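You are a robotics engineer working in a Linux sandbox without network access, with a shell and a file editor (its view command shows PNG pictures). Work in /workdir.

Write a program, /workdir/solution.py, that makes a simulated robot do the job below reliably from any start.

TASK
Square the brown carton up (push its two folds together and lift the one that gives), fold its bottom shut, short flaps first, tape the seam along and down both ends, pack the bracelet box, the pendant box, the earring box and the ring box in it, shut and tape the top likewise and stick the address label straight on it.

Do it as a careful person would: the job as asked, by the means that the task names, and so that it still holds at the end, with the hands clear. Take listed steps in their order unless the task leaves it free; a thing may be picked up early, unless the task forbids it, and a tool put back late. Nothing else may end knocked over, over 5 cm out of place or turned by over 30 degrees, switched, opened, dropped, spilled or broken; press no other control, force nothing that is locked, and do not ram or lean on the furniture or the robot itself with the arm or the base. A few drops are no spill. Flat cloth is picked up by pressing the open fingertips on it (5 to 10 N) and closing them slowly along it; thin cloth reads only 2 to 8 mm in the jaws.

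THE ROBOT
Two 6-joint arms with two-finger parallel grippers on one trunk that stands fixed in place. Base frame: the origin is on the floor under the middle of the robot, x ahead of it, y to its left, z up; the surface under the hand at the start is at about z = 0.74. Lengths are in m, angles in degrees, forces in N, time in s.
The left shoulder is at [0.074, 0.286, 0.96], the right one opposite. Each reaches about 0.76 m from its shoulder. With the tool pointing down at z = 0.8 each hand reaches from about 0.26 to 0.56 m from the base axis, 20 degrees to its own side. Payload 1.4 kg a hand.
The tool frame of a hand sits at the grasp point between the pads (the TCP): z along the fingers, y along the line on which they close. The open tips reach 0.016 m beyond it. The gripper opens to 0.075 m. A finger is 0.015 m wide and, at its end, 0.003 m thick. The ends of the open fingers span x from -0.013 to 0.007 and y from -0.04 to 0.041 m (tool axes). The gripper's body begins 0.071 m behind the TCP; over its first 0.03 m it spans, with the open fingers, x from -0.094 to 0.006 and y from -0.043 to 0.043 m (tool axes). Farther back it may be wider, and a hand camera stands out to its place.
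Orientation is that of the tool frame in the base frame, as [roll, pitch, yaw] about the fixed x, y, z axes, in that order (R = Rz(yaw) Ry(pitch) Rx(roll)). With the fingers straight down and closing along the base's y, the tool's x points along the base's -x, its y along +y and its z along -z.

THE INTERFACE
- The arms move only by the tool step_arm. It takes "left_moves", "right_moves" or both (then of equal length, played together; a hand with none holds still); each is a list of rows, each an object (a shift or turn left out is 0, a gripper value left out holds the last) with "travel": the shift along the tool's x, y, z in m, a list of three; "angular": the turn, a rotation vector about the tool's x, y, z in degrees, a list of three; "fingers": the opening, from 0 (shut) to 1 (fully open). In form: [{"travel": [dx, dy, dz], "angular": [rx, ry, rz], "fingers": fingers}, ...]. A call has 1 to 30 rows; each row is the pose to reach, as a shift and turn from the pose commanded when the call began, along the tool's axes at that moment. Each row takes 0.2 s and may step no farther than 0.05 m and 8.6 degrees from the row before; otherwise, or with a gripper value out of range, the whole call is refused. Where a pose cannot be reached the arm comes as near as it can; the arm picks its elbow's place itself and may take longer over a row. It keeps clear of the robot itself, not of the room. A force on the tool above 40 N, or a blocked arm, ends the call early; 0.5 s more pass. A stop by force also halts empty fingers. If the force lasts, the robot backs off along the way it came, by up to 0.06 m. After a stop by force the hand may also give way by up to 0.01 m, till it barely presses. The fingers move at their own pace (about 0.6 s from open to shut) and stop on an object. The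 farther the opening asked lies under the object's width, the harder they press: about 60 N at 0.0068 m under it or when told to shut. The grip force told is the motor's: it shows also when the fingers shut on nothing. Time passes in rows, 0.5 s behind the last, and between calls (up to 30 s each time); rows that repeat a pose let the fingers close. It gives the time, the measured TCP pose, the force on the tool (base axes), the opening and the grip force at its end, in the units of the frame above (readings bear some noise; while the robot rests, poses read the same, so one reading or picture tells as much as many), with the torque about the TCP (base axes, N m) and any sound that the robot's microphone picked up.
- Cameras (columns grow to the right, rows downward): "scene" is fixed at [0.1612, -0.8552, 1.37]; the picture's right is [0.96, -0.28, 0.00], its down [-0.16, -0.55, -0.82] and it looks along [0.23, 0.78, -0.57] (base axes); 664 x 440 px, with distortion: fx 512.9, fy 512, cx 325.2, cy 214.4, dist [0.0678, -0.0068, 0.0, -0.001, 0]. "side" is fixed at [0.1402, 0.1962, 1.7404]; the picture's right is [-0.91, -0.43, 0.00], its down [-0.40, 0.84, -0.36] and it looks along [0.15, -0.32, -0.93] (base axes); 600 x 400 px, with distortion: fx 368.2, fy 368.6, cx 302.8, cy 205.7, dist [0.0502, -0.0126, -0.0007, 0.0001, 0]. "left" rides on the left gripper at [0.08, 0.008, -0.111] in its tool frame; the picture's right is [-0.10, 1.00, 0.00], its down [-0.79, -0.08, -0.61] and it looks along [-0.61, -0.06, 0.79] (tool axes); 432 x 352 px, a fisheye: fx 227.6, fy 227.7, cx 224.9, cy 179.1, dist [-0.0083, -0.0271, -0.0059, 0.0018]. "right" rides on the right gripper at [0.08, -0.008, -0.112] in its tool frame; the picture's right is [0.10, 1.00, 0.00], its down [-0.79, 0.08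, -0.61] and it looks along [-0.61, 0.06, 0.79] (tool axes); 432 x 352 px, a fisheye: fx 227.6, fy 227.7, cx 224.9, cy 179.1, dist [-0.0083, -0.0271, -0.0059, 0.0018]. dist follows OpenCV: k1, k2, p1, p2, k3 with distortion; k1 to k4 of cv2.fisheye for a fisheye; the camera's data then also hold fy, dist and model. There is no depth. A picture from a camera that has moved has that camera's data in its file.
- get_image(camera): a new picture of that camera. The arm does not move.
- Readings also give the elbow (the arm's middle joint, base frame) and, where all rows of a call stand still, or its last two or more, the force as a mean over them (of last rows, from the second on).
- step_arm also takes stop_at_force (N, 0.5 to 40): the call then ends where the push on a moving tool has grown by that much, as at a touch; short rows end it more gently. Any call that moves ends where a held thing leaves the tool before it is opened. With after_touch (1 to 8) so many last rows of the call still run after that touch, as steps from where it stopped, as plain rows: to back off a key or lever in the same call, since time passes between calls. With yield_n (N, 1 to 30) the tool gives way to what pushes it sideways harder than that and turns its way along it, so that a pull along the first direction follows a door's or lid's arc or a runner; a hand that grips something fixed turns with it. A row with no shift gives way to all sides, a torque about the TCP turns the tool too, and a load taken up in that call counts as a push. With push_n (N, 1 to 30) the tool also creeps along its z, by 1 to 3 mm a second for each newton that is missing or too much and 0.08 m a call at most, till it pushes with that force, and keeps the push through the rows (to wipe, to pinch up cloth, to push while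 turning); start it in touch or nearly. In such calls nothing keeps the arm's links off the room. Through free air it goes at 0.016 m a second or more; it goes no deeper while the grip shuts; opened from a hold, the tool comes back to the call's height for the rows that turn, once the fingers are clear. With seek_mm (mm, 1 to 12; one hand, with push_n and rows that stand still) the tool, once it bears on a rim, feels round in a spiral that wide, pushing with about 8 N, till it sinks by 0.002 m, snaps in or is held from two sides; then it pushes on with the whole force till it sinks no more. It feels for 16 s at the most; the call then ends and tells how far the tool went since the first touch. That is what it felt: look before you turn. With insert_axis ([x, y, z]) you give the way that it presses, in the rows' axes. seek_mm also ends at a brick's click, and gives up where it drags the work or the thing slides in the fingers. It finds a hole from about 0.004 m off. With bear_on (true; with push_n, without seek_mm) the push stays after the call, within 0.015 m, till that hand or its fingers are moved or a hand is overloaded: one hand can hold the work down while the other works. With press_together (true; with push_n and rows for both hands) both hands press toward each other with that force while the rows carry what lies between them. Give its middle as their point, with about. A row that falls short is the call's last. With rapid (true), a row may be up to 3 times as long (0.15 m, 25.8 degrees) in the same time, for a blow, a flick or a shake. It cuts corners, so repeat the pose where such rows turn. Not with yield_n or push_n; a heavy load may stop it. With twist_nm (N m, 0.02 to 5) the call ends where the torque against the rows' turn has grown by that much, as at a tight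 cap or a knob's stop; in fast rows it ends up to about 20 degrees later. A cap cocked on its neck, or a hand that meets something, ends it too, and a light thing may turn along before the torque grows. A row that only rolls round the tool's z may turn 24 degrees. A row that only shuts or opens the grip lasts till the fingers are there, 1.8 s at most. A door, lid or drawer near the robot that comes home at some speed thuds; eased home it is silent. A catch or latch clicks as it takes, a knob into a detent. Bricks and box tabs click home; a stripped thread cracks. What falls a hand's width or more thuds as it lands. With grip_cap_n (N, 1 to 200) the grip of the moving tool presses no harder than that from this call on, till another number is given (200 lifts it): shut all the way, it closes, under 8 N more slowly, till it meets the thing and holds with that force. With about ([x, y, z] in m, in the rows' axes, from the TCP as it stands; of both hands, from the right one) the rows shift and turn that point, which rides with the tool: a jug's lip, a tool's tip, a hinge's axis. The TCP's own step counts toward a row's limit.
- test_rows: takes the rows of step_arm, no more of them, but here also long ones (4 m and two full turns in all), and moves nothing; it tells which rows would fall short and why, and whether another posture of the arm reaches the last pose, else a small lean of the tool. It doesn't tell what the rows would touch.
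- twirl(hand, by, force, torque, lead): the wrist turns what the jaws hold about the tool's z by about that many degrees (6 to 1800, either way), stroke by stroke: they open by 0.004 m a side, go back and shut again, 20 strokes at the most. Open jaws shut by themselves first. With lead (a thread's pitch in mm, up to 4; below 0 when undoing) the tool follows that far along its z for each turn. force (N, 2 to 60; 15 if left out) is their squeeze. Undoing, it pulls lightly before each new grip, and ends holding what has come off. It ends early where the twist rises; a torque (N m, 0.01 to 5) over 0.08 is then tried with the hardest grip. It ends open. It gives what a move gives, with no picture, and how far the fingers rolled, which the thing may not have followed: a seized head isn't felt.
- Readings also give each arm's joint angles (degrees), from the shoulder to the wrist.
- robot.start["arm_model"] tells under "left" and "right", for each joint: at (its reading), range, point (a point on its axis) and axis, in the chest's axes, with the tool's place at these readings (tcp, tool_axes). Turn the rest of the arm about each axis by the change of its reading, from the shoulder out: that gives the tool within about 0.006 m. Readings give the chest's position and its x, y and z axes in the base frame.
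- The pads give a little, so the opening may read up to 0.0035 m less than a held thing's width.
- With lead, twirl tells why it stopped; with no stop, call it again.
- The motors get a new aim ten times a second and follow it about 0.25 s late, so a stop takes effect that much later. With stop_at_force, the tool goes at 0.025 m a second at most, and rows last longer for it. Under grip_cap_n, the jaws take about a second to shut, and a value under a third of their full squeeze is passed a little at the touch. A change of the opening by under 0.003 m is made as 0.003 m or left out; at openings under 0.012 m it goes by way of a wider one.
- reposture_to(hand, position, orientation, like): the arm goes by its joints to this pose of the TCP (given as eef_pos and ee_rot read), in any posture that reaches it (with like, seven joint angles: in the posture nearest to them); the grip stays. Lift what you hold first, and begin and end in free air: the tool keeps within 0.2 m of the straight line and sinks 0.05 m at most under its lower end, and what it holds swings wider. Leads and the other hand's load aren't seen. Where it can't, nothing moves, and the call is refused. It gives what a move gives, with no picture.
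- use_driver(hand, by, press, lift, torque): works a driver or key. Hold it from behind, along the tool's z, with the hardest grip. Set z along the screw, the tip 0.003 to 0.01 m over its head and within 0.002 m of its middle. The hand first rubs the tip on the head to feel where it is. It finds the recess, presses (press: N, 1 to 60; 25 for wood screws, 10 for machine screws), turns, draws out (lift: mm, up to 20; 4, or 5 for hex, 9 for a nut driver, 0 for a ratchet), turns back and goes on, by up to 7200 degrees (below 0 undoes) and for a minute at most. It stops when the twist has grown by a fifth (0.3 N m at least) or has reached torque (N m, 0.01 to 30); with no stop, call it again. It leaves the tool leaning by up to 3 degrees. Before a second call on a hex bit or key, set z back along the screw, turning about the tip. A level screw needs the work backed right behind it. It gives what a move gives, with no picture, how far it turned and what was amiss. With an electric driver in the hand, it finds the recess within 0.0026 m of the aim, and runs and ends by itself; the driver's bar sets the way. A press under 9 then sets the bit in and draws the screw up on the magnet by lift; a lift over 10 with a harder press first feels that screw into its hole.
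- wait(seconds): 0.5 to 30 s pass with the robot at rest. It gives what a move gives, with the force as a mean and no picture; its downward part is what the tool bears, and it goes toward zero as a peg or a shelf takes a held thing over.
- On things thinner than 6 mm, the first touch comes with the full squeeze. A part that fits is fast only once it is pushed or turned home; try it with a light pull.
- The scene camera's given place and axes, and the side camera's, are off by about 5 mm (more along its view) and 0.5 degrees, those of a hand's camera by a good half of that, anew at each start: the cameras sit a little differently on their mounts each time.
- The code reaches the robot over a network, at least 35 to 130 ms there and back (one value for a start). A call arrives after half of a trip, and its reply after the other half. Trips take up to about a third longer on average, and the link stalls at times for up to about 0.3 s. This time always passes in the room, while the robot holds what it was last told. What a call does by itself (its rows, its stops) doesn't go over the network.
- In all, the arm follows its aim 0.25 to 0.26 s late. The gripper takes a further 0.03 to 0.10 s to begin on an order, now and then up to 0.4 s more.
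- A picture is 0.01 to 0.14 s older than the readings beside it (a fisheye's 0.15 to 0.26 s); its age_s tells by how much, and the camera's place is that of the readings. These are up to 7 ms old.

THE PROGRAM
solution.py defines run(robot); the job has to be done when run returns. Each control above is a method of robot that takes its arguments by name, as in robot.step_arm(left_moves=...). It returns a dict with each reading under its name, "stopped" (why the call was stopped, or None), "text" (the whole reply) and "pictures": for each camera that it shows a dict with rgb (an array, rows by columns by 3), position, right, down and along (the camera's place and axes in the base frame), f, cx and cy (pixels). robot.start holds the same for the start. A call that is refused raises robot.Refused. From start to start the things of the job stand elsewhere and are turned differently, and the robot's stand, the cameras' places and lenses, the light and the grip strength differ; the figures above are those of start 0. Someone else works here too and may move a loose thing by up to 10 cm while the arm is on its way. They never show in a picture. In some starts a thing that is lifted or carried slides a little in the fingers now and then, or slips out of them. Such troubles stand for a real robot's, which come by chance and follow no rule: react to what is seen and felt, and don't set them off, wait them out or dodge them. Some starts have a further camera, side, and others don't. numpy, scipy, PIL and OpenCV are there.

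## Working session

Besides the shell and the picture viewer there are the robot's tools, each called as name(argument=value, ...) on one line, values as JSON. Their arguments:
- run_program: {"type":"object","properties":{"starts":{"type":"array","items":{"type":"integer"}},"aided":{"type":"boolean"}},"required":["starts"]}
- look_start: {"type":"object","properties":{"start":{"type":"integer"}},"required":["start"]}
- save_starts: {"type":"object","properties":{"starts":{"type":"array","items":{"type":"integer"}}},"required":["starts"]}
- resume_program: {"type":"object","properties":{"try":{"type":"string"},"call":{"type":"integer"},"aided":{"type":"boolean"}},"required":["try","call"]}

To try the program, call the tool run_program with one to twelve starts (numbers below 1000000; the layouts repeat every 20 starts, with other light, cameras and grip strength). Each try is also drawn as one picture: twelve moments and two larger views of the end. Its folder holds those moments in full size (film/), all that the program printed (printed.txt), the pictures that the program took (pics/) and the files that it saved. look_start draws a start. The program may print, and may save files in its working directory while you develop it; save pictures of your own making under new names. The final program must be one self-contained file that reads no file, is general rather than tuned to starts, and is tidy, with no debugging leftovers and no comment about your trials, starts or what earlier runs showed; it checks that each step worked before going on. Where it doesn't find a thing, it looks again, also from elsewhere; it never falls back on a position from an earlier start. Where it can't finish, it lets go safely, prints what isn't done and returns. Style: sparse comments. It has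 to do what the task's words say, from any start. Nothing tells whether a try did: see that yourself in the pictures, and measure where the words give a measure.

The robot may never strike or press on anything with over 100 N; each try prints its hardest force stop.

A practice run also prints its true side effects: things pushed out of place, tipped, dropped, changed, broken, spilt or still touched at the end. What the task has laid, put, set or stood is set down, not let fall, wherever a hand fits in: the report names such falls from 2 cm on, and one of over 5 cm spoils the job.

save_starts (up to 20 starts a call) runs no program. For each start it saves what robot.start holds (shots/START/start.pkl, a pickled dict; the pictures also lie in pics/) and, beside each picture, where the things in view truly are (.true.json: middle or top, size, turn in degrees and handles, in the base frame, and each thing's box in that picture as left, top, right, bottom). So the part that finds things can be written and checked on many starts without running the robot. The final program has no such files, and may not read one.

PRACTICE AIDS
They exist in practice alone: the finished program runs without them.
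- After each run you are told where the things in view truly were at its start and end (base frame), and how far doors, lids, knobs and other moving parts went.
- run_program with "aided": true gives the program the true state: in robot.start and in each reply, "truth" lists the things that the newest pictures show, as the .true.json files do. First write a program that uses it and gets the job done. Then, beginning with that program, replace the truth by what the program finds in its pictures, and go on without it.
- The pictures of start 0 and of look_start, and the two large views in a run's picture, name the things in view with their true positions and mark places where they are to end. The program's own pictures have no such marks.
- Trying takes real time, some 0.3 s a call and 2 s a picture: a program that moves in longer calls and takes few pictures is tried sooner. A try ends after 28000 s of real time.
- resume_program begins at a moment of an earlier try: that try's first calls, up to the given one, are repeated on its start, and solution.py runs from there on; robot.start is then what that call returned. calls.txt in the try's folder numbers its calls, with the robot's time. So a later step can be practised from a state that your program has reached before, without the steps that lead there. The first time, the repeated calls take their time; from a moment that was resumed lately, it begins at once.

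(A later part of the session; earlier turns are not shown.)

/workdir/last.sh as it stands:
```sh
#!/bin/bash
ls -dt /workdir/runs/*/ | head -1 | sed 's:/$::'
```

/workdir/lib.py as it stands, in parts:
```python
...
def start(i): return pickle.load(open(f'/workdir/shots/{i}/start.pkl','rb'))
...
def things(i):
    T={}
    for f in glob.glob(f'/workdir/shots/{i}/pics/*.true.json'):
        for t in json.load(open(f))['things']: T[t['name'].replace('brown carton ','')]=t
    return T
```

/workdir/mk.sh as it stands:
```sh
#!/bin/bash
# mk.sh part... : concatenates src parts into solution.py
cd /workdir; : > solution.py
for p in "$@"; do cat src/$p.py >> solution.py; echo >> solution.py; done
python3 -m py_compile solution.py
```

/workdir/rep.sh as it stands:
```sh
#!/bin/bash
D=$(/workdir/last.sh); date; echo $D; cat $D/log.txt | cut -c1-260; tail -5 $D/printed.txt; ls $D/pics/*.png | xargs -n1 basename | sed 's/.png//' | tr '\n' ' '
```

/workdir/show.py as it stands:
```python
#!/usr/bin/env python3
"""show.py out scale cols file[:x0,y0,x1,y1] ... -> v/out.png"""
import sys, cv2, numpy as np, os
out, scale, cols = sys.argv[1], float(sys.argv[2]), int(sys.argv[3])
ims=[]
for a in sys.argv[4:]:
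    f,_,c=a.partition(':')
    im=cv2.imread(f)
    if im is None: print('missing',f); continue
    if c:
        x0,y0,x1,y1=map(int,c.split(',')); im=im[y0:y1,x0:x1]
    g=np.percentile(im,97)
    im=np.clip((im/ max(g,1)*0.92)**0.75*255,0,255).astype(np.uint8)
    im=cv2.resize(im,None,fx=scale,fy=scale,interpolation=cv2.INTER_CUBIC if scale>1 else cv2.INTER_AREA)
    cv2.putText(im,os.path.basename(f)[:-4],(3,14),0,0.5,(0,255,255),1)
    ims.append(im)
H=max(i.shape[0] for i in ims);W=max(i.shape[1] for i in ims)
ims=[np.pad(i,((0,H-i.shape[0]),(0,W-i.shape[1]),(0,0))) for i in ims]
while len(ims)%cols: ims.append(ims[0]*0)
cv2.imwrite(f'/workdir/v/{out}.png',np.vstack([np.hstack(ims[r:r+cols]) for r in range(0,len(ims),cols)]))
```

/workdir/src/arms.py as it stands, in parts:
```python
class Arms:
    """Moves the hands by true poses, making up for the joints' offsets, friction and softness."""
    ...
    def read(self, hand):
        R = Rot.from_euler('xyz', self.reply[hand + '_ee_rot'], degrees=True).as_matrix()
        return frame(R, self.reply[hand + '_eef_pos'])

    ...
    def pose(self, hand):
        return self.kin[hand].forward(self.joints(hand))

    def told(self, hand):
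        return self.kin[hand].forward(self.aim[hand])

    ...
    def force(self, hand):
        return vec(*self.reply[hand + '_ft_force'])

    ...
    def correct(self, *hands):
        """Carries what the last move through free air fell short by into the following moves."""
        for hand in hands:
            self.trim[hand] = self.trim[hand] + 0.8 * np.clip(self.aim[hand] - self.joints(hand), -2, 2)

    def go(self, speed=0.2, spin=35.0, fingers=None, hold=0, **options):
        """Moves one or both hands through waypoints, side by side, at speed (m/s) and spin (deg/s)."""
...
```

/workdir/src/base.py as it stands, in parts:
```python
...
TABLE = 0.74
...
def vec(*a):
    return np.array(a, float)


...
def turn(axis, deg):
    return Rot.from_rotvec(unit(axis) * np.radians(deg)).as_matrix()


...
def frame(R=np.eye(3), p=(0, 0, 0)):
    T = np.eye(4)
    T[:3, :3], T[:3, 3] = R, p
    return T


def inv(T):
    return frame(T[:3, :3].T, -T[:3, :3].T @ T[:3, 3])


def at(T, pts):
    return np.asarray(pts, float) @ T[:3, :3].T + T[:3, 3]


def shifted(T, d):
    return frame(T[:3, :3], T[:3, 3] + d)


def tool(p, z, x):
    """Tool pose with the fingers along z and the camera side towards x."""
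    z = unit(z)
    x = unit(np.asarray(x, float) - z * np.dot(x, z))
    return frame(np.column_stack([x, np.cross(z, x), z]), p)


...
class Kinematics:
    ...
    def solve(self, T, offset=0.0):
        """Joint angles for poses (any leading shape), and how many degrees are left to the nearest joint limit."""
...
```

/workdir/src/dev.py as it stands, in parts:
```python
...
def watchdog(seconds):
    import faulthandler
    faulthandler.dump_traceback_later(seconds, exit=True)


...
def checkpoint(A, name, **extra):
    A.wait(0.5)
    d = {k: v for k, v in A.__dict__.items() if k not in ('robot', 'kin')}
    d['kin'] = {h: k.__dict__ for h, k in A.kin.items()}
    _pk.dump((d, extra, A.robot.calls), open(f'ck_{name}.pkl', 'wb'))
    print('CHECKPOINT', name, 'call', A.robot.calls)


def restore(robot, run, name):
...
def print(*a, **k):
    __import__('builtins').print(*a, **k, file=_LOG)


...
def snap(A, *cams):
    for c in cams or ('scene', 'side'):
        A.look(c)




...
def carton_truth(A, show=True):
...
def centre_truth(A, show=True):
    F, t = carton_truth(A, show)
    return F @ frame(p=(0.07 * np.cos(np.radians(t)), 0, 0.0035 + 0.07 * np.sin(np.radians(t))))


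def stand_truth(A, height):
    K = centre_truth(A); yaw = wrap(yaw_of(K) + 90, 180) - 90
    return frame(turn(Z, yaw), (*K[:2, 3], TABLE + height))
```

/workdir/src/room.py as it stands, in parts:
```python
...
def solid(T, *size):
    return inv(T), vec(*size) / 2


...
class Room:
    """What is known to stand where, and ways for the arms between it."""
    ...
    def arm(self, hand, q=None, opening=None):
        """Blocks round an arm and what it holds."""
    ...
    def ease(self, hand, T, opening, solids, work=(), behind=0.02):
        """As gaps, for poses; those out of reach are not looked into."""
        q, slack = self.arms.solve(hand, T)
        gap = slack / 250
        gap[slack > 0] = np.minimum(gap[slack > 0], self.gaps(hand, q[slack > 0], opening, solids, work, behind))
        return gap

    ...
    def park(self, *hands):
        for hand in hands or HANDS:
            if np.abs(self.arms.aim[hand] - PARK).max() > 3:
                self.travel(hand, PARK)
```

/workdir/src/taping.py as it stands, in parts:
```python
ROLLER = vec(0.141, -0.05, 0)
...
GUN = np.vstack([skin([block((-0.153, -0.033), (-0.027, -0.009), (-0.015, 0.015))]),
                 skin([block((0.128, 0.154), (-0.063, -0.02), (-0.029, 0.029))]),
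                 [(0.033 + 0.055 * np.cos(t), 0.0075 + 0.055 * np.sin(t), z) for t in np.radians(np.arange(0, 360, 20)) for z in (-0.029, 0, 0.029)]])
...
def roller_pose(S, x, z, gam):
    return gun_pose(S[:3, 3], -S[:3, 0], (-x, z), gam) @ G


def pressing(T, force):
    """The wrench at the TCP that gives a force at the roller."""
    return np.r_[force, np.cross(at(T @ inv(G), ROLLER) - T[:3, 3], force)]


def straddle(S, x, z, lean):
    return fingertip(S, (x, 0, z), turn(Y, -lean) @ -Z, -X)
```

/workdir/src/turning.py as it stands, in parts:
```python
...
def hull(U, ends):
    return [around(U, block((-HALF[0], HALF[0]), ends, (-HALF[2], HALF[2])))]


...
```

View /workdir/v/a.png

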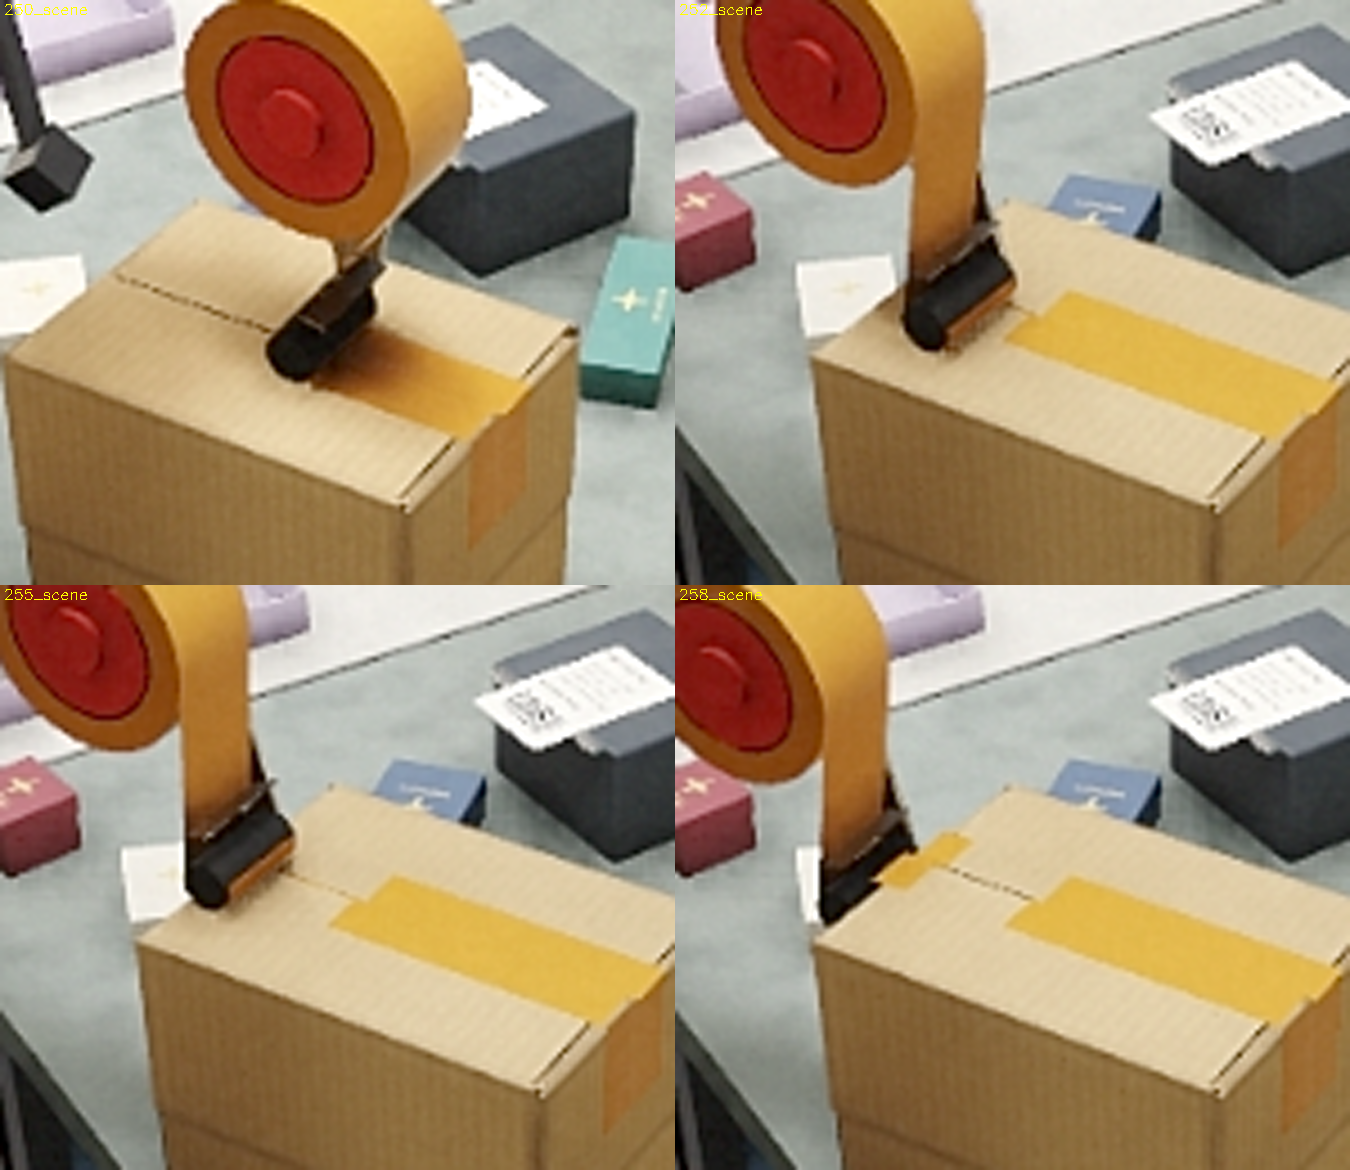

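```bash
cd /workdir; cat > src/x.py <<'EOF'
def run(robot):
    watchdog(900)
    A,e=restore(robot,'046_start17','ready'); S=e['S']; room=Room(A)
    off=np.zeros(3)
    def step(tag,x,z,gam,F=(0,0),speed=0.04,hold=0,gain=(0,0.5,0)):
        T=shifted(roller_pose(S,x,z,gam),S[:3,:3]@off)
        A.go(right=T,speed=speed,spin=20,hold=hold,push=dict(right=pressing(T,S[:3,:3]@vec(F[0],0,F[1]))))
        g=inv(S)@A.pose('right')@inv(G)
        r=at(g,ROLLER); print(tag,x,z,gam,'roller',np.round(r*1000,1),'axis',np.round(np.degrees(g[[0,2],2]),1),'off',np.round(off*1000),'F',np.round(S[:3,:3].T@A.force('right')),A.reply['stopped'])
        off[:]=np.clip(off+np.array(gain)*(vec(x,0,z)-r),-0.025,0.025)
    A.go(left=A.told('left'),push=dict(left=-20*Z))
    step('near',0.135,-0.055,-65,hold=2); A.correct('right')
    step('touch',0.116,-0.055,-65,(-8,0),hold=3)
    for z in (-0.04,-0.02,-0.003): step('up',0.116,z,-65,(-8,0),0.025)
    step('edge',0.116,0.002,-65,(-3,0),0.02)
    step('edge',0.114,0.012,-68,(-2,0),0.02)
    step('top',0.095,0.014,-72,(-2,-2),0.02)
    step('top',0.085,0.014,-76,(-3,-7),0.02)
    step('top',0.07,0.014,-82,(-3,-12),0.02,gain=(0.4,0.5,0)); snap(A,'scene')
    step('top',0.06,0.014,-85,(-3,-12),0.02,gain=(0.4,0.5,0))
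    A.go(left=[straddle(S,-0.04,0.04,35),straddle(S,-0.16,0.1,45)],push=dict(left=0*Z)); carton_truth(A)
    room.held['right']=at(inv(G),GUN); room.things['carton']=hull(centre_truth(A),(-0.12,0.05)); room.park('left')
    S=stand_truth(A,0.1675)
    checkpoint(A,'top',S=S,off=off)
    for x in np.arange(0.045,-0.091,-0.015):
        step('top',round(x,3),0.014,round(np.interp(x,(-0.09,0.06),(-140,-85))),(-3,-12),0.03,gain=(0.4,0.5,0))
    snap(A,'scene'); carton_truth(A)
    checkpoint(A,'end',S=S,off=off)
EOF
./mk.sh base arms vision survey room carton turning folding taping dev x
cat > t.py <<'EOF'
exec(open('lib.py').read())
for p in ('turning','folding','taping'): exec(open(f'src/{p}.py').read())
class R0: start=start(0)
A=Arms(R0); room=Room(A); room.held['right']=at(inv(G),GUN)
path=[(0.06,0.014,-85),(0,0.014,-110),(-0.05,0.014,-130),(-0.09,0.014,-140),(-0.116,-0.01,-140),(-0.116,-0.05,-140),(-0.116,-0.05,-110)]
keys=[(a,b,az,lean,roll) for a in (-0.08,-0.05,-0.02,0.01,0.04) for b in (0.03,0.055,) for az in range(-120,61,15) for lean in (15,30,45,60) for roll in (-60,-30,0,30,60)]
L=np.array([tool((a,b,0),turn(Z,az)@turn(Y,-lean)@-Z,turn(Z,az)@turn(Y,-lean)@turn(Z,roll)@-X) for a,b,az,lean,roll in keys])
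L[:,:3,3]-=0.016*L[:,:3,2]
for H in (0.1675,0.0995):
  for yaw in (-35,-50,-65,-80):
    for x,y in ((0.34,-0.15),(0.42,-0.15),(0.38,-0.08),(0.38,0)):
        S=frame(turn(Z,yaw),(x,y,TABLE+H))
        box=[solid(S@frame(p=(0,0,-H/2-0.015)),0.207,0.147,H)]
        R=np.array([roller_pose(S,*p) for p in path])
        q,sl=A.solve('right',R)
        out=''
        for first in (0,3):
            arms_=[b for i in range(first,7) for b in room.arm('right',q[i],0.02)]
            e=room.ease('left',S@L,0.0,arms_,box,0.02)
            k=e.argmax(); out+=f' | {e[k]*1000:.0f} {keys[k]} n{(e>0.012).sum()}'
        P(H,yaw,x,y,out)
EOF
(timeout 400 python3 t.py > t.out 2>&1 &)
```

```text
(no output)
```

resume_program(try="046_start17", call=193, aided=true)

```text
start 17: the program ran to its end; ended at 381 s after 28 calls; force stops 0; side effects: parcel gun is still touched; picture: runs/050_start17/film.png
truly, at the start (base frame, m): brown carton middle [0.468, -0.131, 0.742], turned -91.0 degrees; bracelet box middle [0.666, -0.05, 0.753], turned 44.0 degrees; brown carton inside top [0.426, -0.131, 0.813], turned -91.0 degrees; pendant box middle [0.543, 0.116, 0.755], turned 130.0 degrees; earring box middle [0.398, 0.126, 0.754], turned -22.0 degrees; ring box middle [0.356, 0.236, 0.759], turned -83.0 degrees; address label middle [0.639, 0.101, 0.815], turned -88.0 degrees; brown carton front bottom flap middle [0.384, -0.13, 0.742], turned to 0.0 degrees (shut 90.0, open 0.0); brown carton left bottom flap middle [0.389, -0.1, 0.748], turned to 0.0 degrees (shut 90.0, open 0.0); brown carton back bottom flap middle [0.382, -0.27, 0.751], turned to 0.0 degrees (shut 90.0, open 0.0); care box middle [0.475, 0.455, 0.755], turned -90.0 degrees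; brown carton left wall middle [0.469, -0.101, 0.748], turned to 2.0 degrees (shut 90.0, open 0.0); brown carton right bottom flap middle [0.386, -0.3, 0.744], turned to -0.0 degrees (shut 90.0, open 0.0); brown carton back wall middle [0.466, -0.271, 0.751], turned to 178.0 degrees (shut 90.0, open 0.0); brown carton right wall middle [0.466, -0.302, 0.744], turned to 2.0 degrees (shut 90.0, open 0.0); brown carton left top flap middle [0.549, -0.103, 0.748], turned to 0.0 degrees (shut 90.0, open 0.0)
truly, at the end (base frame, m): brown carton middle [0.332, -0.173, 0.859], turned -61.0 degrees; bracelet box middle [0.666, -0.05, 0.753], turned 44.0 degrees; brown carton inside top [0.395, -0.138, 0.901], turned -61.0 degrees; pendant box middle [0.543, 0.116, 0.755], turned 130.0 degrees; earring box middle [0.398, 0.126, 0.754], turned -22.0 degrees; ring box middle [0.356, 0.236, 0.759], turned -83.0 degrees; address label middle [0.639, 0.101, 0.815], turned -88.0 degrees; red tape gun middle [0.307, -0.011, 1.047], turned -62.0 degrees; brown carton left bottom flap middle [0.363, -0.083, 0.903], turned to 90.0 degrees (shut 90.0, open 0.0); brown carton left wall middle [0.347, -0.051, 0.859], turned to 87.9 degrees (shut 90.0, open 0.0); brown carton front bottom flap middle [0.363, -0.156, 0.907], turned to 90.4 degrees (shut 90.0, open 0.0); brown carton back bottom flap middle [0.429, -0.125, 0.907], turned to 90.2 degrees (shut 90.0, open 0.0); care box middle [0.475, 0.455, 0.755], turned -90.0 degrees; brown carton back wall middle [0.46, -0.108, 0.859], turned to 92.1 degrees (shut 90.0, open 0.0); brown carton left top flap middle [0.347, -0.051, 0.779], turned to -0.0 degrees (shut 90.0, open 0.0); brown carton right bottom flap middle [0.429, -0.198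, 0.903], turned to 90.1 degrees (shut 90.0, open 0.0)
truly, parts that move: brown carton front bottom flap turns from 90 (shut) to 0 (open) degrees: 0 at the start, 0 to 90.4 on the way, 90.4 at the end; brown carton left bottom flap turns from 90 (shut) to 0 (open) degrees: 0 at the start, 0 to 90.3 on the way, 90 at the end; brown carton back bottom flap turns from 90 (shut) to 0 (open) degrees: 0 at the start, 0 to 90.4 on the way, 90.2 at the end; brown carton left wall turns from 90 (shut) to 0 (open) degrees: 2 at the start, 2 to 87.9 on the way, 87.9 at the end; brown carton right bottom flap turns from 90 (shut) to 0 (open) degrees: -0 at the start, -0 to 90.3 on the way, 90.1 at the end; brown carton back wall turns from 90 (shut) to 0 (open) degrees: 178 at the start, 92.1 to 178 on the way, 92.1 at the end; brown carton right wall turns from 90 (shut) to 0 (open) degrees: 2 at the start, 2 to 87.9 on the way, 87.9 at the end; brown carton left top flap turns from 90 (shut) to 0 (open) degrees: 0 at the start, 0 to 0 on the way, -0 at the end
```

```bash
cd /workdir; ./rep.sh; D=$(./last.sh); ./show.py a 3 2 $(for f in $D/pics/*scene.png; do echo $f:200,110,420,310; done); cat t.out
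```

```text
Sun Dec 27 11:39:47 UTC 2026
/workdir/runs/050_start17
near 0.135 -0.055 -65 roller [132.9  -2.6 -54. ] axis [-0.6  0.6] off [0. 0. 0.] F [ 8.  4. -3.] None
touch 0.116 -0.055 -65 roller [113.6   5.1 -52.3] axis [ 0.9 -1.3] off [0. 1. 0.] F [13.  3. -4.] None
   TEXT 197 heard: rip
up 0.116 -0.04 -65 roller [113.5   4.6 -39.8] axis [ 0.6 -0.9] off [ 0. -1.  0.] F [  4.   2. -10.] None
   TEXT 198 heard: rip
up 0.116 -0.02 -65 roller [112.9   2.4 -21.6] axis [ 0.6 -0.8] off [ 0. -4.  0.] F [  3.   2. -10.] None
   TEXT 199 heard: rip
up 0.116 -0.003 -65 roller [112.    0.3  -4.3] axis [ 0.4 -0.4] off [ 0. -5.  0.] F [ 4.  2. -9.] None
edge 0.116 0.002 -65 roller [112.   -2.4   5. ] axis [ 0.6 -0.5] off [ 0. -5.  0.] F [ 0.  2. -8.] None
edge 0.114 0.012 -68 roller [93.8 -9.4 15.9] axis [1.5 0.5] off [ 0. -4.  0.] F [  1.  -0. -10.] None
top 0.095 0.014 -72 roller [77.2 -4.8 13.5] axis [1.3 1.1] off [0. 1. 0.] F [ 8.  5. -0.] None
top 0.085 0.014 -76 roller [64.3 -2.7 13. ] axis [1.9 1.1] off [0. 3. 0.] F [7. 6. 3.] None
   TEXT 204 heard: rip
top 0.07 0.014 -82 roller [51.7  1.6 11.4] axis [1.5 0.6] off [0. 5. 0.] F [6. 4. 6.] None
top 0.06 0.014 -85 roller [49.8  3.4 11.4] axis [1.3 0.3] off [7. 4. 0.] F [5. 3. 6.] None
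    carton c[ 0.405 -0.134  0.859] rpy[-90.   -0.  -60.3] skew 88 bot[90.3, 90.3, 90.4, 90.3] top[nan, nan, nan, -0.0] n9 err0.4
    carton c[ 0.405 -0.134  0.859] rpy[-90.   -0.  -60.3] skew 88 bot[90.3, 90.3, 90.4, 90.3] top[nan, nan, nan, -0.0] n9 err0.4
   route left 2 1 -0.02 [0.032 0.032]
    carton c[ 0.405 -0.134  0.859] rpy[-90.    0.  -60.2] skew 88 bot[90.3, 90.3, 90.4, 90.2] top[nan, -0.0, nan, nan] n8 err0.5
CHECKPOINT top call 209
   TEXT 210 heard: rip
top 0.045 0.014 -90 roller [37.9  1.5 12.2] axis [1.4 0.1] off [11.  2.  0.] F [4. 4. 6.] None
   TEXT 211 heard: rip
top 0.03 0.014 -96 roller [23.1  0.4 12. ] axis [ 1.4 -0. ] off [14.  2.  0.] F [4. 4. 8.] None
   TEXT 212 heard: rip
top 0.015 0.014 -102 roller [12.2  3.4 10.6] axis [ 1.7 -0.3] off [17.  1.  0.] F [4. 4. 8.] None
   TEXT 213 heard: rip
top 0.0 0.014 -107 roller [-4.7  3.3 10.9] axis [ 1.7 -0.6] off [18. -0.  0.] F [2. 4. 7.] None
top -0.015 0.014 -112 roller [-15.1  10.5  12. ] axis [ 1.6 -1.3] off [20. -2.  0.] F [2. 0. 8.] None
   TEXT 215 heard: rip
top -0.03 0.014 -118 roller [-32.9   6.6  12.5] axis [ 1.5 -1.8] off [20. -7.  0.] F [1. 1. 7.] None
   TEXT 216 heard: rip
top -0.045 0.014 -124 roller [-45.3   3.2  12.1] axis [ 1.6 -1.9] off [ 21. -11.   0.] F [1. 1. 8.] None
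   TEXT 217 heard: rip
top -0.06 0.014 -129 roller [-56.2  -1.4  11.1] axis [ 1.6 -1. ] off [ 21. -12.   0.] F [ 4. -3.  3.] None
top -0.075 0.014 -134 roller [-65.9  -6.4  10.3] axis [ 1.2 -0.2] off [ 20. -12.   0.] F [ 6. -3.  3.] None
top -0.09 0.014 -140 roller [-78.4  -9.1   9.4] axis [0.6 0.6] off [16. -8.  0.] F [ 6. -3.  3.] None
    carton c[ 0.405 -0.134  0.859] rpy[-90.   -0.  -60.2] skew 88 bot[90.4, 90.1, 90.2, 90.0] top[nan, nan, nan, -0.0] n8 err0.5
CHECKPOINT end call 221
251_scene 267_scene 0.1675 -35 0.34 -0.15  | 26 (0.04, 0.055, -60, 60, 60) n11 | 41 (0.04, 0.055, -75, 60, 30) n32
0.1675 -35 0.42 -0.15  | 25 (0.04, 0.055, -60, 60, 60) n5 | 25 (0.04, 0.055, -60, 60, 60) n10
0.1675 -35 0.38 -0.08  | 17 (0.04, 0.055, -60, 60, 60) n5 | 17 (0.04, 0.055, -60, 60, 60) n7
0.1675 -35 0.38 0  | 9 (-0.05, 0.055, -75, 60, 60) n0 | 11 (-0.05, 0.055, -75, 60, 60) n0
0.1675 -50 0.34 -0.15  | 9 (-0.05, 0.055, -60, 60, 60) n0 | 9 (-0.05, 0.055, -60, 60, 60) n0
0.1675 -50 0.42 -0.15  | -0 (0.01, 0.055, 0, 30, 30) n0 | -0 (0.01, 0.055, 0, 30, 30) n0
0.1675 -50 0.38 -0.08  | -0 (-0.05, 0.055, -75, 45, 60) n0 | -0 (-0.05, 0.055, -75, 45, 60) n0
0.1675 -50 0.38 0  | -0 (-0.08, 0.055, -90, 30, 60) n0 | -0 (-0.08, 0.055, -90, 30, 60) n0
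0.1675 -65 0.34 -0.15  | -0 (-0.08, 0.03, -75, 30, 30) n0 | -0 (-0.08, 0.03, -75, 30, 30) n0
0.1675 -65 0.42 -0.15  | -2 (-0.05, 0.03, 15, 15, -60) n0 | -2 (-0.05, 0.03, 15, 15, -60) n0
0.1675 -65 0.38 -0.08  | -1 (-0.08, 0.055, -30, 45, -60) n0 | -1 (-0.08, 0.055, -30, 45, -60) n0
0.1675 -65 0.38 0  | -0 (-0.05, 0.03, -90, 15, 60) n0 | -0 (-0.05, 0.03, -90, 15, 60) n0
0.1675 -80 0.34 -0.15  | -0 (-0.08, 0.055, -45, 45, -30) n0 | -0 (-0.08, 0.055, -45, 45, -30) n0
0.1675 -80 0.42 -0.15  | -0 (-0.08, 0.055, -30, 60, 30) n0 | -0 (-0.08, 0.055, -30, 60, 30) n0
0.1675 -80 0.38 -0.08  | -0 (-0.05, 0.03, -60, 15, 0) n0 | -0 (-0.05, 0.03, -60, 15, 0) n0
0.1675 -80 0.38 0  | -0 (-0.05, 0.055, -60, 15, 30) n0 | -0 (-0.05, 0.055, -60, 15, 30) n0
0.0995 -35 0.34 -0.15  | 26 (0.04, 0.055, -60, 60, 60) n11 | 43 (0.04, 0.055, -75, 60, 30) n44
0.0995 -35 0.42 -0.15  | 26 (0.04, 0.055, -60, 60, 60) n6 | 31 (0.04, 0.055, -60, 60, 60) n12
0.0995 -35 0.38 -0.08  | 26 (0.04, 0.055, -60, 60, 60) n7 | 30 (0.04, 0.055, -60, 60, 60) n26
0.0995 -35 0.38 0  | 13 (-0.05, 0.055, -75, 60, 60) n1 | 25 (0.01, 0.055, -75, 60, 60) n44
0.0995 -50 0.34 -0.15  | 12 (-0.05, 0.055, -60, 60, 60) n0 | 12 (-0.05, 0.055, -60, 60, 60) n0
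0.0995 -50 0.42 -0.15  | -0 (-0.02, 0.055, -60, 60, 60) n0 | -0 (-0.02, 0.055, -60, 60, 60) n0
0.0995 -50 0.38 -0.08  | 2 (-0.08, 0.055, -60, 60, 60) n0 | 2 (-0.08, 0.055, -60, 60, 60) n0
0.0995 -50 0.38 0  | 2 (-0.08, 0.055, -60, 60, 60) n0 | 10 (0.04, 0.055, -45, 30, 30) n0
0.0995 -65 0.34 -0.15  | -0 (0.01, 0.055, -30, 15, -30) n0 | -0 (0.01, 0.055, -30, 15, -30) n0
0.0995 -65 0.42 -0.15  | -0 (-0.02, 0.055, -45, 60, 30) n0 | -0 (-0.02, 0.055, -45, 60, 30) n0
0.0995 -65 0.38 -0.08  | -0 (-0.05, 0.055, -105, 15, 30) n0 | -0 (-0.05, 0.055, -105, 15, 30) n0
0.0995 -65 0.38 0  | -0 (0.01, 0.03, -120, 15, 30) n0 | 3 (0.04, 0.055, -30, 15, 0) n0
0.0995 -80 0.34 -0.15  | -0 (0.04, 0.055, 60, 30, 0) n0 | -0 (0.04, 0.055, 60, 30, 0) n0
0.0995 -80 0.42 -0.15  | -0 (-0.02, 0.03, -15, 30, 0) n0 | -0 (-0.02, 0.03, -15, 30, 0) n0
0.0995 -80 0.38 -0.08  | -0 (-0.08, 0.055, -15, 30, -60) n0 | -0 (-0.08, 0.055, -15, 30, -60) n0
0.0995 -80 0.38 0  | -0 (0.01, 0.03, -45, 60, 30) n0 | -0 (0.01, 0.03, -45, 60, 30) n0
```

View /workdir/v/a.png

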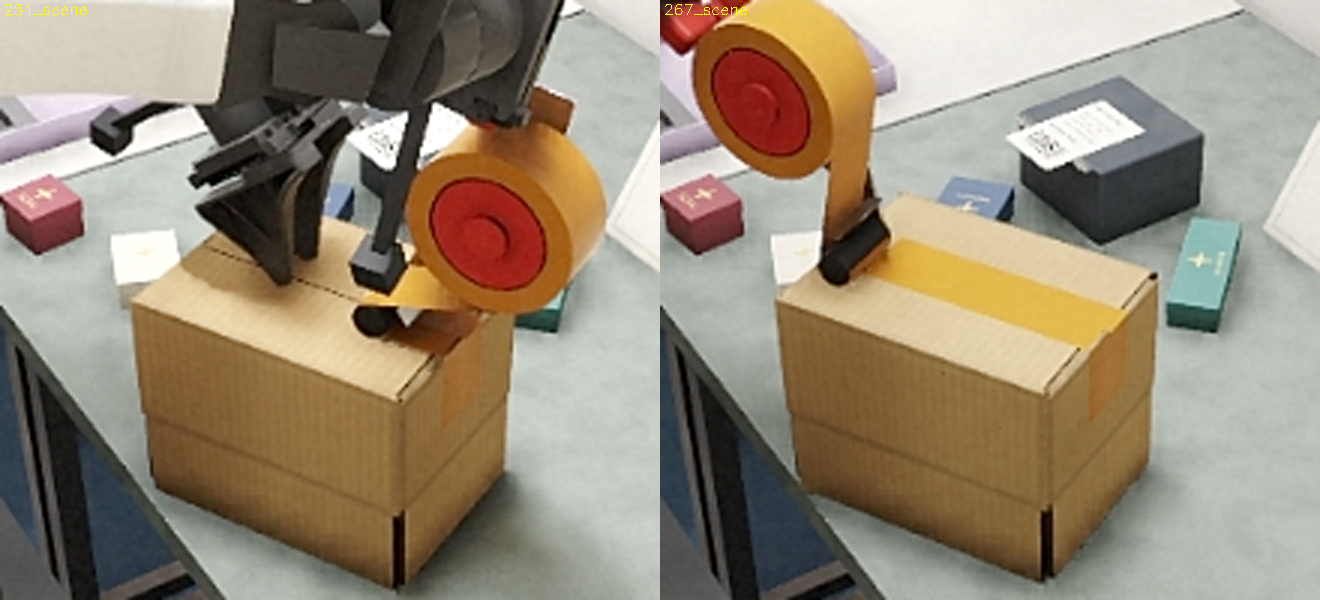

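```bash
cd /workdir; cat > src/x.py <<'EOF'
def run(robot):
    watchdog(900)
    A,e=restore(robot,'050_start17','top'); S=e['S']; off=e['off']; room=Room(A)
    def step(tag,x,z,gam,F=(0,0),speed=0.04,hold=0,gain=(0.4,0.6,0),y=0):
        T=shifted(roller_pose(S,x,z,gam),S[:3,:3]@(off+Y*y))
        A.go(right=T,speed=speed,spin=20,hold=hold,push=dict(right=pressing(T,S[:3,:3]@vec(F[0],0,F[1]))))
        g=inv(S)@A.pose('right')@inv(G)
        r=at(g,ROLLER); print(tag,x,z,gam,'roller',np.round(r*1000,1),'axis',np.round(np.degrees(g[[0,2],2]),1),'off',np.round(off*1000),'F',np.round(S[:3,:3].T@A.force('right')),A.reply['stopped'])
        off[:]=np.clip(off+np.array(gain)*(vec(x,y,z)-r),-0.025,0.025)
    for gam in (-100,-115,-128,-135,-140,-140): step('lean',0.045,0.014,gam,(-2,-12),y=0.004)
    for x in (0.03,0.015,0,-0.015): step('top',x,0.014,-140,(-2,-12),y=0.004)
    snap(A,'scene')
    for gam in (-128,-115,-110): step('lean',-0.015,0.014,gam,(-2,-12),y=0.0)
    for x,y in ((-0.03,-0.008),(-0.045,-0.014),(-0.06,-0.018),(-0.075,-0.022)): step('top',x,0.014,-110,(-2,-12),y=y)
    snap(A,'scene')
    for gam in (-95,-80,-65,-55,-48): step('lean',-0.075,0.014,gam,(0,-12),y=0.0)
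    snap(A,'scene'); carton_truth(A)
EOF
./mk.sh base arms vision survey room carton turning folding taping dev x
```

```text
(no output)
```

resume_program(try="050_start17", call=209, aided=true)

```text
start 17: the program ran to its end; ended at 394 s after 25 calls; force stops 0; side effects: parcel gun is still touched; picture: runs/051_start17/film.png
truly, at the start (base frame, m): brown carton middle [0.468, -0.131, 0.742], turned -91.0 degrees; bracelet box middle [0.666, -0.05, 0.753], turned 44.0 degrees; brown carton inside top [0.426, -0.131, 0.813], turned -91.0 degrees; pendant box middle [0.543, 0.116, 0.755], turned 130.0 degrees; earring box middle [0.398, 0.126, 0.754], turned -22.0 degrees; ring box middle [0.356, 0.236, 0.759], turned -83.0 degrees; address label middle [0.639, 0.101, 0.815], turned -88.0 degrees; brown carton front bottom flap middle [0.384, -0.13, 0.742], turned to 0.0 degrees (shut 90.0, open 0.0); brown carton left bottom flap middle [0.389, -0.1, 0.748], turned to 0.0 degrees (shut 90.0, open 0.0); brown carton back bottom flap middle [0.382, -0.27, 0.751], turned to 0.0 degrees (shut 90.0, open 0.0); care box middle [0.475, 0.455, 0.755], turned -90.0 degrees; brown carton left wall middle [0.469, -0.101, 0.748], turned to 2.0 degrees (shut 90.0, open 0.0); brown carton right bottom flap middle [0.386, -0.3, 0.744], turned to -0.0 degrees (shut 90.0, open 0.0); brown carton back wall middle [0.466, -0.271, 0.751], turned to 178.0 degrees (shut 90.0, open 0.0); brown carton right wall middle [0.466, -0.302, 0.744], turned to 2.0 degrees (shut 90.0, open 0.0); brown carton left top flap middle [0.549, -0.103, 0.748], turned to 0.0 degrees (shut 90.0, open 0.0)
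truly, at the end (base frame, m): brown carton middle [0.332, -0.173, 0.859], turned -61.0 degrees; bracelet box middle [0.666, -0.05, 0.753], turned 44.0 degrees; brown carton inside top [0.395, -0.138, 0.901], turned -61.0 degrees; pendant box middle [0.543, 0.116, 0.755], turned 130.0 degrees; earring box middle [0.398, 0.126, 0.754], turned -22.0 degrees; ring box middle [0.356, 0.236, 0.759], turned -83.0 degrees; address label middle [0.639, 0.101, 0.815], turned -88.0 degrees; red tape gun middle [0.415, -0.19, 0.997], turned 118.0 degrees; brown carton right bottom flap middle [0.429, -0.198, 0.903], turned to 90.1 degrees (shut 90.0, open 0.0); brown carton back bottom flap middle [0.429, -0.125, 0.907], turned to 90.2 degrees (shut 90.0, open 0.0); brown carton front bottom flap middle [0.364, -0.156, 0.907], turned to 90.3 degrees (shut 90.0, open 0.0); brown carton right wall middle [0.445, -0.23, 0.859], turned to 87.9 degrees (shut 90.0, open 0.0); brown carton left bottom flap middle [0.364, -0.083, 0.903], turned to 90.0 degrees (shut 90.0, open 0.0); brown carton back wall middle [0.461, -0.108, 0.859], turned to 92.1 degrees (shut 90.0, open 0.0); brown carton left wall middle [0.348, -0.051, 0.859], turned to 87.9 degrees (shut 90.0, open 0.0); brown carton right top flap middle [0.445, -0.23, 0.779], turned to -0.0 degrees (shut 90.0, open 0.0)
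truly, parts that move: brown carton front bottom flap turns from 90 (shut) to 0 (open) degrees: 0 at the start, 0 to 90.4 on the way, 90.3 at the end; brown carton left bottom flap turns from 90 (shut) to 0 (open) degrees: 0 at the start, 0 to 90.3 on the way, 90 at the end; brown carton back bottom flap turns from 90 (shut) to 0 (open) degrees: 0 at the start, 0 to 90.4 on the way, 90.2 at the end; brown carton left wall turns from 90 (shut) to 0 (open) degrees: 2 at the start, 2 to 87.9 on the way, 87.9 at the end; brown carton right bottom flap turns from 90 (shut) to 0 (open) degrees: -0 at the start, -0 to 90.3 on the way, 90.1 at the end; brown carton back wall turns from 90 (shut) to 0 (open) degrees: 178 at the start, 92.1 to 178 on the way, 92.1 at the end; brown carton right wall turns from 90 (shut) to 0 (open) degrees: 2 at the start, 2 to 87.9 on the way, 87.9 at the end; brown carton left top flap turns from 90 (shut) to 0 (open) degrees: 0 at the start, 0 to 0 on the way, -0 at the end
```

```bash
cd /workdir; ./rep.sh; D=$(./last.sh); ./show.py a 2.2 3 $(for f in $D/pics/*scene.png; do echo $f:200,110,420,310; done)
```

```text
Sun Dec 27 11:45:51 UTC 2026
/workdir/runs/051_start17
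   TEXT 210 heard: rip
lean 0.045 0.014 -100 roller [43.1  7.4 10.9] axis [ 0.8 -0. ] off [11.  2.  0.] F [3. 5. 7.] None
lean 0.045 0.014 -115 roller [38.8  9.3 10.8] axis [ 1.6 -0.9] off [12.  0.  0.] F [0. 4. 7.] None
lean 0.045 0.014 -128 roller [37.6 18.2 12.6] axis [ 1.9 -2.3] off [15. -3.  0.] F [0. 0. 8.] None
lean 0.045 0.014 -135 roller [35.8 14.3 11.9] axis [ 2.6 -2.8] off [ 18. -11.   0.] F [1. 1. 8.] None
lean 0.045 0.014 -140 roller [41.4  7.  11.4] axis [ 2.8 -2.7] off [ 21. -18.   0.] F [0. 2. 9.] None
lean 0.045 0.014 -140 roller [47.4 -0.1 11.8] axis [ 2.5 -2.1] off [ 23. -19.   0.] F [-4.  5.  5.] None
top 0.03 0.014 -140 roller [42.4 -3.9 12.9] axis [ 1.4 -0.5] off [ 22. -17.   0.] F [ 5. -3.  2.] None
top 0.015 0.014 -140 roller [30.3 -6.2 11.7] axis [0.4 0.5] off [ 17. -12.   0.] F [ 5. -4.  2.] None
   TEXT 218 heard: rip
top 0 0.014 -140 roller [12.1 -3.8 11.3] axis [-0.3  0.5] off [11. -6.  0.] F [ 6. -4.  3.] None
   TEXT 219 heard: rip
top -0.015 0.014 -140 roller [-6.9  0.5 11.5] axis [-0.2  0.7] off [ 6. -1.  0.] F [ 7. -3.  2.] None
   TEXT 221 heard: rip
lean -0.015 0.014 -128 roller [-18.8   3.2  12.1] axis [ 0.5 -0.4] off [3. 1. 0.] F [ 0. -1. -2.] None
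lean -0.015 0.014 -115 roller [-19.6   3.4  13.2] axis [ 0.6 -0.7] off [ 4. -1.  0.] F [ 0.  0. -1.] None
lean -0.015 0.014 -110 roller [-21.2   2.9  12.8] axis [ 0.9 -0.8] off [ 6. -3.  0.] F [-1.  0. -2.] None
   TEXT 224 heard: rip
top -0.03 0.014 -110 roller [-36.5  -7.8  12.7] axis [ 1.5 -0.8] off [ 8. -5.  0.] F [1. 6. 6.] None
top -0.045 0.014 -110 roller [-48.9 -13.8  13.3] axis [ 1.2 -0.9] off [11. -5.  0.] F [ 2.  1. -0.] None
top -0.06 0.014 -110 roller [-56.1 -15.3  13.9] axis [ 0.7 -0.8] off [13. -5.  0.] F [ 4. -2.  1.] None
top -0.075 0.014 -110 roller [-77.2 -21.6  14.5] axis [ 0.5 -1.1] off [11. -7.  0.] F [ 4. -3.  0.] None
   TEXT 229 heard: rip
lean -0.075 0.014 -95 roller [-62.6  -1.8  12.1] axis [-0.3 -0.4] off [12. -7.  0.] F [-0. -4.  1.] None
lean -0.075 0.014 -80 roller [-58.2   1.   10.3] axis [-0.5 -0.4] off [ 7. -6.  0.] F [-1.  0.  6.] None
lean -0.075 0.014 -65 roller [-59.4   3.    9.4] axis [-1.1 -1. ] off [ 0. -7.  0.] F [0. 0. 8.] None
   TEXT 232 heard: rip
lean -0.075 0.014 -55 roller [-66.8   0.9   8.8] axis [-1.3 -0.7] off [-6. -9.  0.] F [-0.  1.  8.] None
lean -0.075 0.014 -48 roller [-72.3  -2.1   8.6] axis [-0.5 -1.1] off [-9. -9.  0.] F [-0.  1.  8.] None
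    carton c[ 0.406 -0.134  0.859] rpy[-90.    0.  -60.5] skew 88 bot[90.3, 90.1, 90.2, 90.0] top[nan, -0.0, nan, nan] n9 err0.6
268_scene 276_scene 282_scene 
```

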